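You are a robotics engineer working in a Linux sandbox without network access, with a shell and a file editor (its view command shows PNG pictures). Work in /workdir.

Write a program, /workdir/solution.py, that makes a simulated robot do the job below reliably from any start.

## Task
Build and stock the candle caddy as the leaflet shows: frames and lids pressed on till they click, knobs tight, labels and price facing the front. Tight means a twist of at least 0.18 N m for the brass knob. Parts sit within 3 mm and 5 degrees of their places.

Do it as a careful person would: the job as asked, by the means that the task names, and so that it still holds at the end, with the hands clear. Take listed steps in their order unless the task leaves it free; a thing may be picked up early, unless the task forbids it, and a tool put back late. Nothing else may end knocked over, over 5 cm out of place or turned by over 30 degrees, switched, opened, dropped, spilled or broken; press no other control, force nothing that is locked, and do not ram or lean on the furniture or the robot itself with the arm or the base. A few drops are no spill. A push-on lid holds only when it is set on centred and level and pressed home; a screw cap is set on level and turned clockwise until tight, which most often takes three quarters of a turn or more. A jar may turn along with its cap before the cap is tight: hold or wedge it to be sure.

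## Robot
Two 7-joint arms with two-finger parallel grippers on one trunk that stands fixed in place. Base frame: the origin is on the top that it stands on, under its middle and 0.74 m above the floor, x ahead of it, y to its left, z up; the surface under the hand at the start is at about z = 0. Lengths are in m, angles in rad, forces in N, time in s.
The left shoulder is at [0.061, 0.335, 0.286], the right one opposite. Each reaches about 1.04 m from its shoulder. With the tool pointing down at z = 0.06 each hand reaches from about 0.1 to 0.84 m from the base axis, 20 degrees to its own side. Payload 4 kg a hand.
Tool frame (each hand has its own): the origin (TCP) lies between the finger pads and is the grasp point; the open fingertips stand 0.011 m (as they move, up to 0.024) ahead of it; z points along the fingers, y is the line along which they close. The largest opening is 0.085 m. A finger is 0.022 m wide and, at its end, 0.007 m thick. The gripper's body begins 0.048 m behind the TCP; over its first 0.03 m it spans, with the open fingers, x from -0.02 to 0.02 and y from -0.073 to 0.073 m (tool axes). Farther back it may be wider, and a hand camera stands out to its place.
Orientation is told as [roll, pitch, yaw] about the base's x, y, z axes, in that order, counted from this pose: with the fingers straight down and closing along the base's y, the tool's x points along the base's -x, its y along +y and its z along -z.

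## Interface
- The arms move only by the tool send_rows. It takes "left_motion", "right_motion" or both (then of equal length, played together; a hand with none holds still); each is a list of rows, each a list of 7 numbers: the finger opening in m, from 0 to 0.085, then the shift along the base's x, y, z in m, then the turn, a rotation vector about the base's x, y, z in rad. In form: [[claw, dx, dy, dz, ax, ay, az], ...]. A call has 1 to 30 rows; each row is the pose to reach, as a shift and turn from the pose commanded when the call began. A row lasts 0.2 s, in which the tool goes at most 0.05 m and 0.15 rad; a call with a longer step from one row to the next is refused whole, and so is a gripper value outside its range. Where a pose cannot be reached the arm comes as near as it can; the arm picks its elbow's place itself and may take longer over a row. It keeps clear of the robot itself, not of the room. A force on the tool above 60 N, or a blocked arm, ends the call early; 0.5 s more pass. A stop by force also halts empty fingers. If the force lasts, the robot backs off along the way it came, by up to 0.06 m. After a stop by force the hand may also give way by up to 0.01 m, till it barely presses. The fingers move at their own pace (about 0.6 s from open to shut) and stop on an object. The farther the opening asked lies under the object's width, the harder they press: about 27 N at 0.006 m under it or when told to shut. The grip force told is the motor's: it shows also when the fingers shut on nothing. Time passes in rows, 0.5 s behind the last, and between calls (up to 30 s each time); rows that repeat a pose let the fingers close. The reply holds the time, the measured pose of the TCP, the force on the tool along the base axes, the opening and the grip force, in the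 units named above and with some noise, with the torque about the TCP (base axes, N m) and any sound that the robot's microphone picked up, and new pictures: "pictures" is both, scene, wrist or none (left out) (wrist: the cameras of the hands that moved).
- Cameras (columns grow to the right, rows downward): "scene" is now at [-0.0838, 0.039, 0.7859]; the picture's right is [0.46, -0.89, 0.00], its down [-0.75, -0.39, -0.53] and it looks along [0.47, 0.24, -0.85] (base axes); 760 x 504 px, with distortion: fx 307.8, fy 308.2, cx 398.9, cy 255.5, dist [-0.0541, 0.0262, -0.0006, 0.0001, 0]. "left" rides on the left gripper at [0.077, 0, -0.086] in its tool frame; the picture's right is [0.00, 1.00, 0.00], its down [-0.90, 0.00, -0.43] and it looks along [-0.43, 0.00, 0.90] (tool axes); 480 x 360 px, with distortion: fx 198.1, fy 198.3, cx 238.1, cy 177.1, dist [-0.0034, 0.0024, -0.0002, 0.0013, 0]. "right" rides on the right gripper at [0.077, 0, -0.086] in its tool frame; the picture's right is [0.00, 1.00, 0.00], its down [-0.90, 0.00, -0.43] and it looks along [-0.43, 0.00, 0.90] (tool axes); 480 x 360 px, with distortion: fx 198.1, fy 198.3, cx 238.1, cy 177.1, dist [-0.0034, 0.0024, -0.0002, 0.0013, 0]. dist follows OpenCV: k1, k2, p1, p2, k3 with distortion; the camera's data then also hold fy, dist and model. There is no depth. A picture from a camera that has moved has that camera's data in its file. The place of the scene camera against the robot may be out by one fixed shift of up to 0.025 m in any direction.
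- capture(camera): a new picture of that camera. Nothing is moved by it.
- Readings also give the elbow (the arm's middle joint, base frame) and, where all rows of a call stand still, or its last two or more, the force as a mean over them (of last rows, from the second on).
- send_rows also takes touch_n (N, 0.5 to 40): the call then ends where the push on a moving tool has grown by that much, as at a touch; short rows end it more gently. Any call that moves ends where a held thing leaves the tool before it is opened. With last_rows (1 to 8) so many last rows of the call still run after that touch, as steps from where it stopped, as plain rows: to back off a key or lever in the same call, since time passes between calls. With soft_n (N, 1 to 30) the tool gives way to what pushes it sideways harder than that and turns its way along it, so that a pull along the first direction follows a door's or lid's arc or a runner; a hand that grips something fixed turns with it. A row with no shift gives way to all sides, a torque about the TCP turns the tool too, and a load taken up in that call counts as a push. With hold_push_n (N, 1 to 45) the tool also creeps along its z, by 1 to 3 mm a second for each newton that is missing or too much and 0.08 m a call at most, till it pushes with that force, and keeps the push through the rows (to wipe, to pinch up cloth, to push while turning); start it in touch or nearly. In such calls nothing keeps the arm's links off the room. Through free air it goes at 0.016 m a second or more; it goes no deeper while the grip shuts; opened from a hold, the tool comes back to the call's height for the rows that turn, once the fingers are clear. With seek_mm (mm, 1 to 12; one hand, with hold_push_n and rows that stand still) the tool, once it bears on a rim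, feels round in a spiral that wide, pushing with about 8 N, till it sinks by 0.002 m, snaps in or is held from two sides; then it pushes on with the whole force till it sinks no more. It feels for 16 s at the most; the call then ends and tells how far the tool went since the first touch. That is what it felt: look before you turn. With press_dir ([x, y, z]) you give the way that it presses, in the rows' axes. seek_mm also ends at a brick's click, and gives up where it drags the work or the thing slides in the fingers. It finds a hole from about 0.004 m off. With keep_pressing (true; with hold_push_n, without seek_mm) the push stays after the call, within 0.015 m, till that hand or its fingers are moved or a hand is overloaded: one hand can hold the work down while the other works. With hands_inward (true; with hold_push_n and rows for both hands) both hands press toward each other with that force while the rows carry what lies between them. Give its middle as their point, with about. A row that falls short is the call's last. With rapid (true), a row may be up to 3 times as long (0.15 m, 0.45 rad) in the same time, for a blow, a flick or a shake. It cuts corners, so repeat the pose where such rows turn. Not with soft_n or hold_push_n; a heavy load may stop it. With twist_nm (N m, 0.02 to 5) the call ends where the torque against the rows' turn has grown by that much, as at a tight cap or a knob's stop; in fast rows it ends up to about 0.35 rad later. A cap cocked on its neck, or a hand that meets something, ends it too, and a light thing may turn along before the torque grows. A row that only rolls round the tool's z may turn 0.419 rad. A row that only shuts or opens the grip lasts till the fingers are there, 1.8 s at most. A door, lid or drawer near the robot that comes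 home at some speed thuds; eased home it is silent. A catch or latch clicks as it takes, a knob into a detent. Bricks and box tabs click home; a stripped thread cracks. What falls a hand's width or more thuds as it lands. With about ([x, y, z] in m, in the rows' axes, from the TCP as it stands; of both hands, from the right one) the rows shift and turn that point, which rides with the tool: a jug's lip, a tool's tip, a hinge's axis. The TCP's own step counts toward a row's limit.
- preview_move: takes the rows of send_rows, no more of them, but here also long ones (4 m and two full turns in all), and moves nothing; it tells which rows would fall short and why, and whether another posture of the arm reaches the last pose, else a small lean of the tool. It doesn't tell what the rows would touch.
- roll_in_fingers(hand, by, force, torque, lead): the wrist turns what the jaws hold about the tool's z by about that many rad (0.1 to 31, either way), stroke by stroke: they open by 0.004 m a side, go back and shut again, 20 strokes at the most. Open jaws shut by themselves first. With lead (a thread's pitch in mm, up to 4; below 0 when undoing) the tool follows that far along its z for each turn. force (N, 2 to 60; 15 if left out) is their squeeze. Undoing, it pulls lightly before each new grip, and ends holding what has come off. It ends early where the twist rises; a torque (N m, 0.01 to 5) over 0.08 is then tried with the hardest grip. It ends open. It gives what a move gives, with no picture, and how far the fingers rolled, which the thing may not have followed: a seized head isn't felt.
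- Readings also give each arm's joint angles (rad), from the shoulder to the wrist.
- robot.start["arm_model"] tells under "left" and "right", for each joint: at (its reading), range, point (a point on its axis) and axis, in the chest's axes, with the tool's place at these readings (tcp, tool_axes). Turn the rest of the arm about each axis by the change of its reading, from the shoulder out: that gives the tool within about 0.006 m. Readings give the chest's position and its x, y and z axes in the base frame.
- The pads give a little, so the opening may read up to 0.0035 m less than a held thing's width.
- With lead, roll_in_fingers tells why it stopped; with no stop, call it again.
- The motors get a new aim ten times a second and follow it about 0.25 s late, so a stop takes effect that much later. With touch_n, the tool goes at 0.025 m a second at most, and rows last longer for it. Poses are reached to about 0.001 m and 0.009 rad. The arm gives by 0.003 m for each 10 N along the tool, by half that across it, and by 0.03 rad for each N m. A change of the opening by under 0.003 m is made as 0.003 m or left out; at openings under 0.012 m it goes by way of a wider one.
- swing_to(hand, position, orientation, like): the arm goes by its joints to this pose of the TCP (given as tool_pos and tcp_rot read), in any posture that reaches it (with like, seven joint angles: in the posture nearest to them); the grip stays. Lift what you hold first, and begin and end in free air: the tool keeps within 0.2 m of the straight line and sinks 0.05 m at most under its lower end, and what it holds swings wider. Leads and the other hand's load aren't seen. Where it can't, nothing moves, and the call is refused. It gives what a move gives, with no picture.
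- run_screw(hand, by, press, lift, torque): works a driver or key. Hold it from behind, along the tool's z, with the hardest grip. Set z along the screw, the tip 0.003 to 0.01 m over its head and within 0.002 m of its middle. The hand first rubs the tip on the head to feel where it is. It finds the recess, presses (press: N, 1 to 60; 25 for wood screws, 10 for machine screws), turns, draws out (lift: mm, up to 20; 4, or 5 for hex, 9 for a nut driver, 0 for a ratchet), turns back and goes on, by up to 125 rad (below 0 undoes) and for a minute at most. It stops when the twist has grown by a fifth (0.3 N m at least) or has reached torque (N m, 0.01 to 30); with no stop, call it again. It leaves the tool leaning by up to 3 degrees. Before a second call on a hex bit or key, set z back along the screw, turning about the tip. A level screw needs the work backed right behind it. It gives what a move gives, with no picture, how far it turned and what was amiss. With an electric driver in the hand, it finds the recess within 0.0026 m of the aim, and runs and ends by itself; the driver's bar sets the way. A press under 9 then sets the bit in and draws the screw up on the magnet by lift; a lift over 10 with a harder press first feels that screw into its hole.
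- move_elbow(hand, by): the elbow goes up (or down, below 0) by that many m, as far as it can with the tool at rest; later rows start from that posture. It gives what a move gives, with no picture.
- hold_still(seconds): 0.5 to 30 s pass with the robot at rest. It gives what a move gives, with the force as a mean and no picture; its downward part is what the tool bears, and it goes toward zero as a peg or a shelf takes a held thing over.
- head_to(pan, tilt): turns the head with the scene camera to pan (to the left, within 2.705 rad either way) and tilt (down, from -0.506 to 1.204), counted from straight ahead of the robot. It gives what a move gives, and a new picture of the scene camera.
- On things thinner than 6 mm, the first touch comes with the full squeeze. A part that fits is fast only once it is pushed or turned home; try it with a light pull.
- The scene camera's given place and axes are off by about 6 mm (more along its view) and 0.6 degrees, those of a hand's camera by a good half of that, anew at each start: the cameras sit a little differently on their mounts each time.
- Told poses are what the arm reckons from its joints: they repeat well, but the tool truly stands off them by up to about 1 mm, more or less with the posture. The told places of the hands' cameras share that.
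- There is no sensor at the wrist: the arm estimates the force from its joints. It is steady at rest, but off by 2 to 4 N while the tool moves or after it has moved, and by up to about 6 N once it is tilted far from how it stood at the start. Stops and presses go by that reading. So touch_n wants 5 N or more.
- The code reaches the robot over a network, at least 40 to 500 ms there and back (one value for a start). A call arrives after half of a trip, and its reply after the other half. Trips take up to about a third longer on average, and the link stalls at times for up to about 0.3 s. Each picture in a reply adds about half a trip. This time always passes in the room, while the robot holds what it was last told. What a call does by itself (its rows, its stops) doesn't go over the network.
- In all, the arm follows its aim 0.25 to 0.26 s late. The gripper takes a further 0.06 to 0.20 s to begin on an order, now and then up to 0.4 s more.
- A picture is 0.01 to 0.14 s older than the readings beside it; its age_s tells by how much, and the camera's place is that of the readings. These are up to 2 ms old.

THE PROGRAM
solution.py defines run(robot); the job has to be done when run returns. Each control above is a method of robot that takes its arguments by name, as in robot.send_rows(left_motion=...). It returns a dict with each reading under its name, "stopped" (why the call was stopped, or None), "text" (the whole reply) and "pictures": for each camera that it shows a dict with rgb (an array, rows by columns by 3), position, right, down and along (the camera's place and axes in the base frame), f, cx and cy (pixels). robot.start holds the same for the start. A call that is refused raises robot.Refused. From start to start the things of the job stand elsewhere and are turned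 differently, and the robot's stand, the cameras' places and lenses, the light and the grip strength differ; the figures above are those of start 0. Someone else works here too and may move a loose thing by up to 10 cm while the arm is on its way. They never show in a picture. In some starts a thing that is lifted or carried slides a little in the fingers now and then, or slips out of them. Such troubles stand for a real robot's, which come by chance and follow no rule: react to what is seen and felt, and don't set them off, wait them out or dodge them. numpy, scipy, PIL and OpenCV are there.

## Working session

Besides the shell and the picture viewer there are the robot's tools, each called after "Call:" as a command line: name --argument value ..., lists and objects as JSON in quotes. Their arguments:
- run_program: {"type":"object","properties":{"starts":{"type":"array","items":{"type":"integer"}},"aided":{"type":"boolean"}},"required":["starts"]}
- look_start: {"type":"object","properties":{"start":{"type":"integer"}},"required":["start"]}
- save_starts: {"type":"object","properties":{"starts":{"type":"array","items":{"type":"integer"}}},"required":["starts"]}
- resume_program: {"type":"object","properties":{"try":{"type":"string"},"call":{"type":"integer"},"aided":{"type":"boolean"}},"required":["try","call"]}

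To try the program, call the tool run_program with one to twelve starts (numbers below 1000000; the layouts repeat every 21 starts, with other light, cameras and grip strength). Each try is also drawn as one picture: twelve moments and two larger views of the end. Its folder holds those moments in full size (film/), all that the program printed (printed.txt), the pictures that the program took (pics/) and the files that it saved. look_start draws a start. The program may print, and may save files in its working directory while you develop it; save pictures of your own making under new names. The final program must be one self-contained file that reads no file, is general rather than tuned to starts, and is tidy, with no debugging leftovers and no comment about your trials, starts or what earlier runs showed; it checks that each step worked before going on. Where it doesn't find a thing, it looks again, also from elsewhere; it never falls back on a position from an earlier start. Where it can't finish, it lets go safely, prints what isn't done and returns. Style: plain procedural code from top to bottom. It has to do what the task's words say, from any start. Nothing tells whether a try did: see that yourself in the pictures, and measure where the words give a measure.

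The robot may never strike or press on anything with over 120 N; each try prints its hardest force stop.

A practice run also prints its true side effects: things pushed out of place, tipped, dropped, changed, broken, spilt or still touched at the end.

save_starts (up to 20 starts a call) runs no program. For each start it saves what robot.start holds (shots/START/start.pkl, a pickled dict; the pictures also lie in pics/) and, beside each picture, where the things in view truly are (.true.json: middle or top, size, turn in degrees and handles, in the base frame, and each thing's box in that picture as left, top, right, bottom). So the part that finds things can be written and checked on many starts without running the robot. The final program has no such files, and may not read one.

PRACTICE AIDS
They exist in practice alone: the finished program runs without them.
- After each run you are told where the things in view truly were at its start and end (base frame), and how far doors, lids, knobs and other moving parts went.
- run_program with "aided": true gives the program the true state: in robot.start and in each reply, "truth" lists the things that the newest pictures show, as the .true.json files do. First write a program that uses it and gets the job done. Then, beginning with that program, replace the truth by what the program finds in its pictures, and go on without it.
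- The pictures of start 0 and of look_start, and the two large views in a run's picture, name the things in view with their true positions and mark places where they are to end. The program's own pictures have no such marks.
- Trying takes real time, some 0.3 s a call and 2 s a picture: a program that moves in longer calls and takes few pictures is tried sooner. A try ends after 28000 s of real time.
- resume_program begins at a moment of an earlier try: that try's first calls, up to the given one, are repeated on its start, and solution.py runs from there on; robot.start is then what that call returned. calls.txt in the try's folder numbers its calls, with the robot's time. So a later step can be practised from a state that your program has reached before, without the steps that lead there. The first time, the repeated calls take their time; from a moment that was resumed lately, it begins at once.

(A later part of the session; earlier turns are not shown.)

```bash
cd /workdir && cat src/20_solids.py src/22_parts.py src/45_pose.py
```

```text
# ---------------------------------------------------------------- shapes of the parts

# Colours as shares of the table's colour. Nothing is measured against "unknown".
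PAINTS = {"table": (1.0, 1.0, 1.0), "iron": (0.29, 0.28, 0.27), "hole": (0.08, 0.08, 0.08),
          "oak": (0.88, 0.72, 0.48), "walnut": (0.52, 0.35, 0.28), "brass": (0.72, 0.52, 0.1),
          "brown": (0.33, 0.22, 0.13), "green": (0.24, 0.32, 0.23), "wax": (0.6, 0.55, 0.45),
          "label": (0.92, 0.9, 0.84), "steel": (0.6, 0.6, 0.6), "slate": (0.17, 0.17, 0.17),
          "unknown": (0.0, 0.0, 0.0)}
PAINT_INDEX = {name: i for i, name in enumerate(PAINTS)}
COLOURS = np.array(list(PAINTS.values()))


def block(x, y, z, paint):
    """A box given by its three ranges."""
    ranges = np.array([x, y, z], float)
    return {"pose": frame(ranges.mean(1)), "half": np.abs(ranges[:, 1] - ranges[:, 0]) / 2,
            "round": False, "bore": 0.0, "paint": PAINT_INDEX[paint]}


def rod(a, b, radius, paint, bore=0.0):
    """A cylinder from a to b, a tube if it has a bore."""
    a, b = np.array(a, float), np.array(b, float)
    z = unit(b - a)
    x = unit(np.cross((0, 1, 0) if abs(z[1]) < 0.9 else (1, 0, 0), z))
    return {"pose": frame((a + b) / 2, np.column_stack([x, np.cross(z, x), z])),
            "half": np.array([radius, radius, np.linalg.norm(b - a) / 2]),
            "round": True, "bore": bore, "paint": PAINT_INDEX[paint]}


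def disc(x, y, z, radius, paint, bore=0.0):
    return rod((x, y, z[0]), (x, y, z[1]), radius, paint, bore)


def fence(half_x, half_y, foot, top):
    """A rail on balusters round a tray."""
    solids = []
    for side in (-1, 1):
        solids += [rod((-half_x, side * half_y, top), (half_x, side * half_y, top), 0.0018, "iron"),
                   rod((side * half_x, -half_y, top), (side * half_x, half_y, top), 0.0018, "iron")]
        solids += [disc(x, side * half_y, (foot, top), 0.0008, "iron") for x in np.linspace(-half_x, half_x, 9)]
    return solids


def jar(colour):
    """A candle; its glossy side mirrors the table, so only rim and wax show their edges."""
    return [disc(0, 0, (0.0476, 0.0625), 0.0235, colour, bore=0.0204), disc(0, 0, (0, 0.0484), 0.0205, "wax"),
            disc(0, 0, (0, 0.0612), 0.0236, "unknown", bore=0.0233)]


def label(colour):
    """A candle's label and the glass round it: skins that reach by an arc to either side of the front."""
    return [dict(disc(0, 0, (0.022, 0.0525), 0.0238, "label"), arc=0.762),
            dict(disc(0, 0, (0.008, 0.0605), 0.0237, colour), arc=1.15)]


# Each part stands on z = 0 of its own frame. The caddy's length is x, and its front faces -y.
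SIDES = (-1, 1)
POST_X, POST_Y = 0.145, 0.042
SHAPES = {
    "base": [block((-0.14, 0.14), (-0.05, 0.05), (0.010, 0.0117), "iron"),
             block((-0.0358, 0.0358), (-0.064, -0.05), (0.004, 0.018), "iron"),
             block((-0.0315, 0.0315), (-0.0606, -0.0546), (0.0179, 0.01805), "hole")]
    + fence(0.128, 0.047, 0.0117, 0.0347)
    + [block((i * 0.138, i * 0.152), (-0.05, 0.05), (0, 0.011), "iron") for i in SIDES]
    + [disc(i * POST_X, j * POST_Y, (0.011, 0.036), 0.0062, "iron") for i in SIDES for j in SIDES]
    + [disc(i * POST_X, j * POST_Y, (0.0359, 0.03605), 0.0032, "hole") for i in SIDES for j in SIDES],
    "tier": [block((-0.1403, 0.1403), (-0.029, 0.029), (0, 0.003), "iron")]
    + fence(0.1206, 0.028, 0.003, 0.025)
    + [block((i * 0.1497, i * 0.158), (-0.029, 0.029), (0, 0.003), "iron") for i in SIDES]
    + [block((i * 0.13, i * 0.155), (j * 0.0097, j * 0.0288), (0, 0.003), "iron") for i in SIDES for j in SIDES],
    "frame": [block((-0.003, 0.003), (-0.008, 0.008), (0.1155, 0.2225), "iron"),
              block((-0.006, 0.006), (-0.029, 0.029), (0.110, 0.1157), "iron"),
              disc(0, 0, (0.2225, 0.25), 0.003, "steel")]
    + [disc(0, j * POST_Y, (0, 0.057), 0.0026, "iron") for j in SIDES]
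    + [disc(0, j * POST_Y, (0.022, 0.0257), 0.0056, "iron") for j in SIDES]
    + [rod((0, j * POST_Y, 0.057), (0, j * 0.0225, 0.110), 0.0026, "iron") for j in SIDES],
    "bar": [block((-0.163, 0.163), (-0.0109, 0.0109), (0, 0.0158), "walnut")]
    + [disc(i * POST_X, 0, (0.0157, 0.01585), 0.0049, "hole") for i in SIDES],
    "brown candle": jar("brown"),
    "green candle": jar("green"),
    "lid": [disc(0, 0, (0.007, 0.0158), 0.0245, "oak"), disc(0, 0, (0.0158, 0.017), 0.0233, "oak"),
            disc(0, 0, (0, 0.007), 0.019, "unknown")],
    "knob": [disc(0, 0, (0, 0.019), 0.0125, "brass"), disc(0, 0, (0.019, 0.024), 0.0083, "brass")],
    "sign": [block((-0.03, 0.03), (-0.002, 0.002), (0, 0.0346), "oak"),
             block((-0.03, 0.03), (-0.0021, -0.002), (0, 0.0346), "slate")],
    "stand": [block((-0.0398, 0.0398), (-0.0198, 0.0198), (0, 0.0176), "oak")],
    "rack": [block((-0.073, 0.073), (-0.06, 0.06), (0, 0.028), "oak")],
}


def family(kind):
    return kind.split()[-1]


def is_round(kind):
    return all(solid["round"] for solid in SHAPES[kind])


def tip_of(gap):
    """How far the fingertips stand ahead of the tool point."""
    return 0.011 + 0.013 * (1 - min(gap / 0.085, 1) ** 2.3)


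def hand_solids(gap):
    """Fingers, linkage, body, wrist and camera, in the tool's frame."""
    tip, inner = tip_of(gap), gap / 2
    solids = [disc(0, 0, (-0.15, -0.078), 0.04, "unknown"), disc(0, 0, (-0.35, -0.14), 0.047, "unknown"),
              block((-0.02, 0.02), (-0.064 - gap / 9, 0.064 + gap / 9), (-0.1, -0.048), "unknown"),
              block((0.03, 0.1), (-0.05, 0.05), (-0.14, -0.09), "unknown")]
    for side in SIDES:
        solids += [block((-0.011, 0.011), side * (inner + np.r_[0, 0.008]), (tip - 0.02, tip), "unknown"),
                   block((-0.012, 0.012), side * (inner + np.r_[0, 0.015]), (tip - 0.04, tip - 0.018), "unknown"),
                   block((-0.02, 0.02), side * (inner + np.r_[-0.004, 0.03]), (-0.05, tip - 0.038), "unknown")]
    return solids


def surface_points(solids, spacing=0.007):
    """Points spread over the surfaces of solids."""
    clouds = []
    for solid in solids:
        half = solid["half"]
        grid = np.stack(np.meshgrid(*(np.linspace(-1, 1, int(2 * h / spacing) + 2) for h in half)), -1).reshape(-1, 3)
        grid = grid[np.abs(grid).max(1) == 1]
        if solid["round"]:
            grid[:, :2] *= np.abs(grid[:, :2]).max(1, keepdims=True) / (np.hypot(grid[:, :1], grid[:, 1:2]) + 1e-9)
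        clouds.append(apply(solid["pose"], grid * half))
    cloud = np.vstack(clouds)
    return cloud[np.unique(np.round(cloud / 0.003), axis=0, return_index=True)[1]]


def bounds_of(points):
    return block(*zip(points.min(0), points.max(0)), "unknown")


def gaps_to(solids, points):
    """How far each point lies from the nearest of some solids; below zero inside one."""
    gaps = np.full(len(points), np.inf)
    for solid in solids:
        local = np.abs(apply(inverse(solid["pose"]), points))
        if solid["round"]:
            beyond = np.column_stack([np.hypot(local[:, 0], local[:, 1]), local[:, 2]]) - solid["half"][1:]
        else:
            beyond = local - solid["half"]
        gaps = np.minimum(gaps, np.linalg.norm(np.maximum(beyond, 0), axis=1) + np.minimum(beyond.max(1), 0))
    return gaps


SURFACES = {kind: surface_points(solids) for kind, solids in SHAPES.items()}
BOUNDS = {kind: bounds_of(points) for kind, points in SURFACES.items()}


def middle_of(kind, pose):
    return frame((pose @ BOUNDS[kind]["pose"])[:3, 3])


def resting(kind, axes):
    """The pose of a part that rests on the table with its axes turned so, and its middle over the origin."""
    points = SURFACES[kind] @ axes.T
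    return frame((*-(points.min(0) + points.max(0))[:2] / 2, -points[:, 2].min()), axes)


FIXED = 1e-5                           # the spread of what is known


def nudge(change):
    return frame(change[:3], turn(*change[3:]))


def solve(residuals, change, spread, scale, worth=60):
    """Robust least squares for a small change, whose parts are expected within their spread.

    Neighbouring edges err alike, so all residuals together count as worth independent ones."""
    for _ in range(4):
        misfit = residuals(change)
        slopes = np.column_stack([(residuals(change + step) - misfit) / 1e-5 for step in 1e-5 * np.eye(len(change))])
        weights = min(1, worth / len(misfit)) / (scale ** 2 + misfit ** 2) / (1 + (misfit / (3 * scale)) ** 2)
        change = change - np.linalg.solve((slopes.T * weights) @ slopes + np.diag(spread ** -2.0),
                                          (slopes.T * weights) @ misfit + change / spread ** 2)
    return change


def fast_in(thing, other):
    return thing["support"] is other and thing.get("fast", False)


def surroundings(view, thing):
    """What may hide a thing in a view, or lie behind it."""
    near = [other for other in state["things"] if other is not thing and not fast_in(other, thing) and (
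        in_picture(view, project(view, apply(other["pose"], SURFACES[other["kind"]][::20])), -20).any())]
    return [(hand_solids(view["gap"]), view["tool"])] + [(SHAPES[other["kind"]], other["pose"]) for other in near]


def solids_of(thing):
    """A thing's shape as far as it is known, with its label and with the parts that are fast in it."""
    solids, colour = SHAPES[thing["kind"]], thing["kind"].split()[0]
    if family(thing["kind"]) == "candle" and is_tipped(thing["pose"]):
        solids = solids[:2] + [disc(0, 0, (0, 0.0476), 0.0235, colour)]
    elif family(thing["kind"]) == "candle" and thing.get("front"):
        solids = solids + label(colour)
    elif thing["kind"] == "lid" and is_tipped(thing["pose"]):
        solids = solids[:2] + [dict(solids[2], paint=PAINT_INDEX["label"])]
    return solids + [dict(solid, pose=inverse(thing["pose"]) @ other["pose"] @ solid["pose"])
                     for other in state["things"] if fast_in(other, thing) for solid in SHAPES[other["kind"]]]


def fit(views, thing, spread, pivot, change):
    """Moves a thing's pose onto the edges in views, by about spread along and round the pivot's axes.

    Begins at a guessed change. Returns the pose, the share of the expected edges that are there, and their number."""
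    rest, solids = inverse(pivot) @ thing["pose"], solids_of(thing)
    spread, scenes = np.array(spread), [surroundings(view, thing) for view in views]
    if is_round(thing["kind"]) and abs(thing["pose"][2, 2]) > 0.95:
        spread[5] = FIXED
    for reach in (5, 3, 2):
        pose = pivot @ nudge(change) @ rest
        expected = [expected_edges(view, solids, pose, scene) for view, scene in zip(views, scenes)]
        edges = [(view, find_edges(view, some, reach)) for view, some in zip(views, expected) if some]
        found = np.concatenate([np.zeros(0, bool)] + [some["found"] for _, some in edges])
        if found.sum() < 8:
            return thing["pose"], 0.0, 0

        def misfits(c):
            return np.concatenate([misses(view, some, pivot @ nudge(c) @ rest, SWELL) for view, some in edges])[found]

        change = solve(misfits, change, spread, reach / 6)
    count = (np.abs(misfits(change)) < 0.8).sum()
    return pivot @ nudge(change) @ rest, count / len(found), count


def take_view(hand):
    """A picture from a hand's camera at rest, with the table's colour as white."""
    call("hold_still", seconds=0.5)
    picture = call("capture", camera=hand)["pictures"][hand]
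    u, _, v = np.linalg.svd(np.column_stack([picture[axis] for axis in ("right", "down", "along")]))
    told = frame(picture["position"], u @ v)
    view = {"rgb": np.array(picture["rgb"], np.float32), "told": told, "camera": told @ state["mount"][hand],
            "tool": tool(hand), "gap": float(reading(hand, "finger_gap")), "dist": np.array(picture["dist"], float),
            "lens": np.array([[picture["f"], 0, picture["cx"]], [0, picture["fy"], picture["cy"]], [0, 0, 1]], float)}
    return whiten(view)


def whiten(view):
    rows, columns = view["rgb"].shape[:2]
    pixels = np.stack(np.meshgrid(np.arange(0, columns, 6), np.arange(0, rows, 6)), -1).reshape(-1, 2)
    rays, eye = rays_of(view, pixels), view["camera"][:3, 3]
    x, y, _ = (eye - rays * eye[2] / np.minimum(rays[:, 2:], -1e-3)).T
    table = (x > 0.05) & (x < 0.6) & (y > -0.3) & (y < 0.78)
    colours = view["rgb"][pixels[:, 1], pixels[:, 0]][table | (table.mean() < 0.15)]
    brightness = colours.sum(1)
    return dict(view, rgb=view["rgb"] / np.median(colours[brightness >= np.percentile(brightness, 78)], axis=0))
```

```bash
cd /workdir && cat src/30_arms.py | sed -n 95,348p
```

```text
    if wrist[2] < 0.1:
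        links = [rod((0, 0, 0), bent, 0.095, "unknown"), rod(bent, wrist, 0.085, "unknown")]
        if gaps_to(links, state["tall"] - SHOULDER[hand]).min(initial=1) < 0:
            return None
    return np.array([-MIRROR[hand] * bearing, slope - elbow, 0, elbow, MIRROR[hand] * twist, bend, MIRROR[hand] * roll])


def cramped(hand):
    """Whether an arm has wound itself so far out of its easy posture that a joint would soon be at its end."""
    easy = posture(hand, tool(hand))
    return easy is None or (np.abs(reading(hand, "joint angles") - easy)[[0, 2, 6]] > (1.7, 2, 1)).any()


def play(hand, poses, **options):
    """Sends the tool through poses, one row each. Returns why it stopped, if it did, and by how far it fell short."""
    aim = state["aim"][hand]
    rows = [[float(v) for v in (state["gap"][hand], *(pose[:3, 3] - aim[:3, 3]), *turn_between(aim, pose))]
            for pose in poses]
    stopped = call("send_rows", **{hand + "_motion": rows}, **options)["stopped"]
    now = tool(hand)
    state["aim"][hand] = now if stopped or difference(now, poses[-1]) > 0.0015 else poses[-1]
    return stopped, difference(now, poses[-1])


def back_out(hand, poses):
    """Takes a hand that has been held up among some poses a little way back through them, and bars that place."""
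    reached = int(np.argmin([difference(tool(hand), pose) for pose in poses]))
    if not cramped(hand):
        state["stops"].append((hand, poses[min(reached + 1, len(poses) - 1)]))
    way = poses[max(0, reached - 5):max(1, reached)][::-1]
    play(hand, (line(tool(hand), way[0]) + way[1:])[:ROWS])


def follow(hand, poses, gap=None, slack=0.02, **options):
    """Moves the tool through poses. Returns whether a touch ended the move."""
    state["gap"][hand], start = state["gap"][hand] if gap is None else gap, state["aim"][hand]
    for first in range(0, len(poses), ROWS):
        stopped, miss = play(hand, poses[first:first + ROWS], **options)
        if state["load"] and not holding():
            raise Mishap(f"the {state['load']['thing']['kind']} has slipped out")
        if stopped and "touch_n" in options and "blocked" not in stopped:
            return True
        if (stopped or miss > slack) and "hold_push_n" not in options:
            back_out(hand, [start] + poses[:first + ROWS])
            raise Mishap(stopped or f"the {hand} hand fell short")
    return False


def load_of(hand):
    return state["load"] if state["load"] and state["load"]["hand"] == hand else None


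def holding():
    load = state["load"]
    return bool(load) and reading(load["hand"], "finger_gap") > load["width"] - 0.004


def line(start, goal, step=0.04):
    """Poses on the straight way from start to goal."""
    rotation = turn_between(start, goal)
    count = int(max(distance(start, goal) / step, np.linalg.norm(rotation) / 0.13)) + 1
    return [frame(start[:3, 3] + share * (goal[:3, 3] - start[:3, 3]), turn(*(share * rotation)) @ start[:3, :3])
            for share in np.arange(1, count + 1) / count]


def glide(hand, goal, step=0.04, **options):
    return follow(hand, line(state["aim"][hand], goal, step), **options)


def settle(hand, goal, within, point=(0, 0, 0)):
    """Trims what the arm misses goal by, as it shows at a point that rides with the tool."""
    for _ in range(3):
        miss, twist = apply(goal, point) - apply(tool(hand), point), turn_between(tool(hand), goal)
        twist *= np.linalg.norm(twist) > 0.007
        if np.linalg.norm(miss[:2]) < within and not twist.any():
            break
        aim = state["aim"][hand]
        axes = turn(*(0.8 * twist)) @ aim[:3, :3]
        glide(hand, frame(apply(aim, point) + 0.8 * miss - axes @ point, axes))


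def lower(hand, goal, **options):
    """Goes level to above goal and then down to it."""
    aim = state["aim"][hand]
    over = above(goal, max(0, aim[2, 3] - goal[2, 3]))
    return follow(hand, line(aim, over) + line(over, goal, 0.02), **options)


def rise(hand, by):
    glide(hand, above(state["aim"][hand], by), 0.02)


def set_gap(hand, gap):
    """Opens or shuts the fingers; returns the opening that they come to."""
    follow(hand, [state["aim"][hand]], gap)
    return float(reading(hand, "finger_gap"))


def polar(hand, pose):
    """Radius, bearing and height of a tool pose round its shoulder, and its roll, pitch and yaw."""
    x, y, _ = pose[:3, 3] - SHOULDER[hand]
    angles = Rotation.from_matrix(pose[:3, :3] @ DOWN).as_euler("xyz")
    joints = posture(hand, pose)
    roll = (reading(hand, "joint angles") if joints is None else joints)[6] * MIRROR[hand]
    middle = np.arctan2(y, x) - PI - roll
    return np.array([np.hypot(x, y), np.arctan2(y, x), pose[2, 3], *angles[:2], middle + wrap(angles[2] - middle)])


def pose_at(hand, corner):
    radius, bearing, height, *angles = corner
    at = SHOULDER[hand][:2] + radius * np.array([np.cos(bearing), np.sin(bearing)])
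    return frame((*at, height), Rotation.from_euler("xyz", angles).as_matrix() @ DOWN)


def arc(hand, corners):
    """Poses along a path given by polar corners."""
    poses = []
    for a, b in zip(corners, corners[1:]):
        length = np.linalg.norm((b - a)[:3] * (1, max(a[0], b[0]), 1))
        count = int(np.ceil(max(length / 0.04, np.linalg.norm((b - a)[3:]) / 0.12) - 0.01))
        poses += [pose_at(hand, corner) for corner in np.linspace(a, b, count + 1)[1:]]
    return poses


def rests_on(thing, other):
    """Whether a thing is the other, or stands in or on it."""
    return thing is not None and (thing is other or rests_on(thing["support"], other))


def obstacles(but=None):
    """Points on the fixtures and on all things but one and what that carries."""
    return np.vstack([state["fixtures"]] + [apply(thing["pose"], SURFACES[thing["kind"]])
                                            for thing in state["things"] if not rests_on(thing, but)])


def corners_of(solids):
    return np.vstack([apply(solid["pose"], CORNERS * solid["half"]) for solid in solids])


def over_table(solids, pose):
    return apply(pose, corners_of(solids))[:, 2].min()


def clearance(solids, pose, points):
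    """The room between points and solids that ride on a tool at pose."""
    local, corners = apply(inverse(pose), points), corners_of(solids)
    close = np.all((local > corners.min(0) - 0.05) & (local < corners.max(0) + 0.05), axis=1)
    return gaps_to(solids, local[close]).min(initial=0.05)


def moving_solids(hand, load):
    """A hand and what it holds, in the tool's frame."""
    if not load:
        return hand_solids(state["gap"][hand])
    box = BOUNDS[load["thing"]["kind"]]
    return hand_solids(load["width"]) + [dict(box, pose=load["held"] @ box["pose"])]


def detours(a, b):
    """Corners between two polar ones: first plain ways up, round and down, then ways picked at random."""
    lowest = max(a[2], b[2])
    for margin in (0.03, 0.015):
        for height in np.arange(lowest, 0.56, 0.03):
            for most, least in ((1, 0), (0.52, 0.28), (0.42, 0.36), (0.3, 0.2)):
                yield margin, [np.r_[np.clip(end[0], least, most), end[1], height, end[3:]] for end in (a, b)]
    chance = np.random.default_rng(0)
    for _ in range(600):
        up, down = (end + chance.uniform(-1, 1, 6) * (0.08, 0.1, 0, 0, 0, 0) * chance.integers(2)
                    + (0, 0, chance.uniform(0, 0.25), 0, 0, 0) for end in (a, b))
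        via = a + (b - a) * chance.uniform(size=6)
        via[[0, 2]] = chance.uniform(0.25, 0.62), lowest + chance.uniform(0, 0.2)
        yield 0.015, [up, via, down]


def route(hand, start, goal, load=None):
    """A clear way from start to goal for a hand and its load, or None."""
    solids, points = moving_solids(hand, load), obstacles(load and load["thing"])
    a, b = polar(hand, start), polar(hand, goal)

    def room_at(pose):
        return min(clearance(solids, pose, points), over_table(solids, pose))

    rooms = [room_at(start), room_at(goal)]
    for margin, corners in detours(a, b):
        poses = arc(hand, [a, *corners, b])
        joints = [posture(hand, pose) for pose in poses[2:]]
        if any(angles is None for angles in joints) or np.abs(np.diff(joints, axis=0)).max(initial=0) > 1:
            continue
        if all(room_at(pose) > min([margin] + [
                room - 0.002 + 0.15 * apart(pose, end) for room, end in zip(rooms, (start, goal))]) for pose in poses):
            return poses or [goal]
    return None


def swing(hand, goal):
    """Lifts a hand clear and takes it by its joints to a high pose, with the elbow up."""
    aim = state["aim"][hand]
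    if aim[2, 3] < CLEAR_HEIGHT - 0.01:
        now = polar(hand, aim)
        clear = pose_at(hand, np.r_[np.clip(now[0], 0.25, 0.45), now[1], CLEAR_HEIGHT, now[3:]])
        straight_up = line(aim, above(aim, CLEAR_HEIGHT - aim[2, 3]))
        follow(hand, route(hand, aim, clear, load_of(hand)) or straight_up, slack=np.inf)
    stopped = call("swing_to", hand=hand, position=goal[:3, 3].tolist(), like=posture(hand, goal).tolist(),
                   orientation=Rotation.from_matrix(goal[:3, :3] @ DOWN).as_euler("xyz").tolist())["stopped"]
    state["aim"][hand] = tool(hand)
    if stopped:
        raise Mishap(stopped)


def park(hand):
    """Raises an arm out of the other's way."""
    if hand not in state["parked"]:
        bearing = 0.0 if hand == "right" else 1.0
        at = SHOULDER[hand][:2] + 0.36 * np.array([np.cos(bearing), np.sin(bearing)])
        swing(hand, pointing((*at, 0.66), bearing, -0.6))
        state["parked"].add(hand)


def mind_elbow(hand):
    """Raises an elbow that has drifted aside; the farther the arm is stretched, the sooner."""
    wrist = wrist_of(hand, tool(hand))
    aside = (reading(hand, "elbow") - SHOULDER[hand]) @ unit(np.cross(wrist, (0, 0, 1)))
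    if abs(aside) > np.interp(np.linalg.norm(wrist), (0.55, 0.7), (0.14, 0.07)):
        call("move_elbow", hand=hand, by=0.2)


def set_out(hand, goal):
    """Returns a clear way to goal; the hand is swung above it first if it is parked, cramped or boxed in."""
    afresh = hand in state["parked"] or (cramped(hand) and not state["load"])
    poses = None if afresh else route(hand, state["aim"][hand], goal, state["load"])
    if poses is None and (cramped(hand) or not state["load"]):
        end = polar(hand, goal)
        high = pose_at(hand, np.r_[np.clip(end[0], 0.3, 0.42), end[1], max(end[2], CLEAR_HEIGHT), 0, 0, end[5]])
        state["parked"].discard(hand)
        swing(hand, pointing(high[:3, 3], end[1]) if posture(hand, high) is None else high)
        poses = route(hand, state["aim"][hand], goal, state["load"])
    if poses is None:
        raise Mishap(f"the {hand} hand has no clear way")
    return poses


def travel(hand, goal, gap=None):
    """Takes a hand to goal, clear of everything, while the other is parked."""
    park(other_hand(hand))
    state["gap"][hand] = state["gap"][hand] if gap is None else gap
    poses, may_restart = set_out(hand, goal), not state["load"]
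    while poses:
        stretched = any(np.linalg.norm(wrist_of(hand, pose)) > 0.62 for pose in poses[:ROWS])
        count = 7 if stretched else ROWS
        follow(hand, poses[:count])
        mind_elbow(hand)
        poses = poses[count:]
        if may_restart and cramped(hand):
            poses, may_restart = set_out(hand, goal), False
```

```bash
cd /workdir && sed -n 1,140p src/55_look.py | grep -n "def \|^[A-Z_]* =" ; grep -n "def home_in" -A48 src/55_look.py; grep -n "def fits_lengthwise" -A16 src/55_look.py; grep -n "HANDLING" -A14 src/60_plan.py | head -50
```

```text
5:ON_TABLE = {"base": 1, "tier": 1, "bar": 1, "rack": 1, "lid": 5, "stand": 1, "knob": 2,
7:IN_HOLDERS = {"rack": [("frame", (x, 0, 0.006)) for x in (-0.045, 0.045)], "stand": [("sign", (0, 0, 0.006))]}
8:STANDING = (0.008, 0.008, FIXED, FIXED, FIXED, 0.1)
9:LEAST_AGREEMENT = 0.55
12:FALLS = {"candle": (UPRIGHT, ON_SIDE), "lid": (UPRIGHT, ON_SIDE, ON_HEAD), "frame": (ON_SIDE,),
17:def fits_lengthwise(view, thing, pose):
25:def home_in(view, thing, spread, pivot=None):
48:def sight(view, thing, spread=STANDING, pivot=None):
58:def viewpoints(hand, at, away, leans):
66:def overviews(hand):
79:def survey():
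96:def fence_off():
109:def calibrate(hand, base):
128:        def misfits(c):
25:def home_in(view, thing, spread, pivot=None):
26-    """Fits a thing to a view, if need be from several first guesses. Returns its pose, or None if it isn't there."""
27-    if pivot is None:
28-        pivot = middle_of(thing["kind"], thing["pose"]) if is_tipped(thing["pose"]) else thing["pose"]
29-    levers = np.r_[1, 1, 1, [np.linalg.norm(BOUNDS[thing["kind"]]["half"])] * 3]
30-    steps = [share * np.r_[corner, 0, 0, 0] * spread for corner in CORNERS for share in (0.5, 1.2)]
31-    steps += [share * step for step in np.diag(spread) for share in (-1.7, -0.8, 0.8, 1.7)]
32-    guesses = [np.zeros(6)]
33-    for step in sorted(steps, key=lambda step: np.linalg.norm(step * levers)):
34-        if np.linalg.norm((guesses - step) * levers, axis=1).min() > 0.0028:
35-            guesses.append(step)
36-    results = []
37-    for guess in guesses:
38-        results.append(fit([view], thing, spread, pivot, guess))
39-        if results[-1][1] > 0.93 and results[-1][2] >= 15:
40-            break
41-    pose, agreement, count = max(results, key=lambda r: r[1] * min(r[2], 30) - 100 * distance(r[0], thing["pose"]))
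42-    if count < 10 or agreement < (LEAST_AGREEMENT if count < 40 else 0.42):
43-        return None
44-    may_slide = thing["kind"] in ("bar", "tier") and pose[2, 3] < 0.02
45-    return None if may_slide and not fits_lengthwise(view, thing, pose) else pose
46-
47-
48-def sight(view, thing, spread=STANDING, pivot=None):
49-    """Corrects a thing's pose by a view. If it isn't there, it counts as lost, or what it stands in does."""
50-    pose = home_in(view, thing, spread, pivot)
51-    if pose is None:
52-        thing["lost"] = not thing.get("placed")
53-        next(other for other in state["things"] if rests_on(thing, other) and not other["support"])["lost"] = True
54-        raise Mishap(f"the {thing['kind']} is not where it was")
55-    put(thing, pose)
56-
57-
58-def viewpoints(hand, at, away, leans):
59-    """Clear tool poses, all round, from which a hand's camera sees a point."""
60-    target = np.array([0.077, 0, -0.086]) + away * np.array([-np.sin(0.35), 0, np.cos(0.35)])
61-    solids, points = moving_solids(hand, state["load"]), obstacles(state["load"] and state["load"]["thing"])
62-    poses = [pointing(at, heading, lean) @ frame(-target) for lean in leans for heading in around(16)]
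63-    return [pose for pose in poses if posture(hand, pose) is not None and clearance(solids, pose, points) > 0.025]
64-
65-
66-def overviews(hand):
67-    """Takes views of the whole table, ring by ring, and yields all views so far after each ring."""
68-    views = []
69-    for radius, bearings in ((0.42, (1.1, 0.5, -0.1, -0.7, -1.25)), (0.27, (-1.0, -0.3, 0.4, 1.1)),
70-                             (0.54, (0.8, 0.2, -0.4, -1.0))):
71-        for bearing in bearings:
72-            bearing = bearing if hand == "left" else 0.7 - bearing / 2
73-            at = SHOULDER[hand][:2] + radius * np.array([np.cos(bearing), np.sin(bearing)])
17:def fits_lengthwise(view, thing, pose):
18-    """Whether a view shows the edges across a long part; its sides alone fit however far it has slid along."""
19-    edges = find_edges(view, expected_edges(view, solids_of(thing), pose, surroundings(view, thing)), 2)
20-    along = unit(project(view, apply(pose, edges["points"] + (0.001, 0, 0))) - edges["pixels"])
21-    across = np.abs((along * edges["normal"]).sum(1)) > 0.7
22-    return edges["found"][across].sum() >= 0.5 * across.sum()
23-
24-
25-def home_in(view, thing, spread, pivot=None):
26-    """Fits a thing to a view, if need be from several first guesses. Returns its pose, or None if it isn't there."""
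27-    if pivot is None:
28-        pivot = middle_of(thing["kind"], thing["pose"]) if is_tipped(thing["pose"]) else thing["pose"]
29-    levers = np.r_[1, 1, 1, [np.linalg.norm(BOUNDS[thing["kind"]]["half"])] * 3]
30-    steps = [share * np.r_[corner, 0, 0, 0] * spread for corner in CORNERS for share in (0.5, 1.2)]
31-    steps += [share * step for step in np.diag(spread) for share in (-1.7, -0.8, 0.8, 1.7)]
32-    guesses = [np.zeros(6)]
33-    for step in sorted(steps, key=lambda step: np.linalg.norm(step * levers)):
14:HANDLING = {
15-    "candle": Handling([(0, 0, 0.046)], 0.031, [0.038], 0.047, -PI / 2, LEANS, 24, False, 0.06, 0.04, 0.008, 0.004),
16-    "lid": Handling([(0, 0, 0.012)], 0.0045, [0.002], 0.0485, 0, LEANS[:5], 16, True, 0.07, 0.035, 0.006, 0.0034),
17-    "frame": Handling([(0, 0, 0.2)], 0.186, [0.14, 0.17, 0.2], 0.016, 0, LEANS[:5], 2, True, 0.085, 0.05, 0.024, 0.012),
18-    "tier": Handling([(0, 0, 0.023)], 0.006, [0.012], 0.0595, 0, LEANS[:5], 2, True, 0.13, 0.16, 0.135, 0.01),
19-    "bar": Handling([(x, 0, 0.009) for x in (0.05, 0.085, -0.11, 0.12)], 0.002, [0.008], 0.022, 0, LEANS, 2, True,
20-                    0.08, 0.06, 0.028, 0.008),
21-    "knob": Handling([(0, 0, 0.012)], 0.0045, [0.011], 0.0255, 0, LEANS[:1], 16, True, 0.07, 0.035, 0.0065, 0.003),
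22-    "sign": Handling([(0, y, 0.021) for y in (-0.006, -0.0085)], 0.0125, [0.015], 0.06, -PI / 2, (0.3, 0.2, 0.4, 0.55),
23-                     1, False, 0.07, 0.045, 0.01, 0.005),
24-    "stand": Handling([(0, 0, 0.011)], 0.005, [0.009], 0.04, 0, LEANS[:5], 2, False, 0.07, 0.05, 0.002, 0.003)}
25-SPARE = 0.016                          # the fingers open this much wider than what they take
26-SQUEEZE = 0.0075                       # and are told to shut this much narrower
27-SKIM = 0.001                           # the fingertips stay this far over the table
28-
--
31:    return HANDLING[family(thing["kind"])]
32-
33-
34-def grips_for(thing, goal):
35-    """Tool poses in a part's frame with which it can be taken and set at goal: (effort, the grip in each direction)."""
36-    how = handling_of(thing)
37-    tipped = is_tipped(thing["pose"], goal)
38-    spots, leans = ([(0, 0, z) for z in how.middles], np.linspace(-2.5, 2.5, 36)) if tipped else (how.spots, how.leans)
39-    spins = [frame(axes=turn(z=direction)) for direction in around(max(how.directions, 2 * tipped))]
40-    for (rank, point), lean in product(enumerate(spots), leans):
41-        grips = [spin @ pointing(point, how.heading, lean) for spin in spins]
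42-        if tipped:
43-            ends = [min((pose @ grip for grip in grips), key=lambda end: end[2, 2]) for pose in (thing["pose"], goal)]
44-            effort = 4 + 4 * max(end[2, 2] for end in ends)
45-            past = min(0.008, *((end[2, 3] - SKIM - 0.011 * abs(end[2, 0])) / max(-end[2, 2], 0.1) for end in ends))
```

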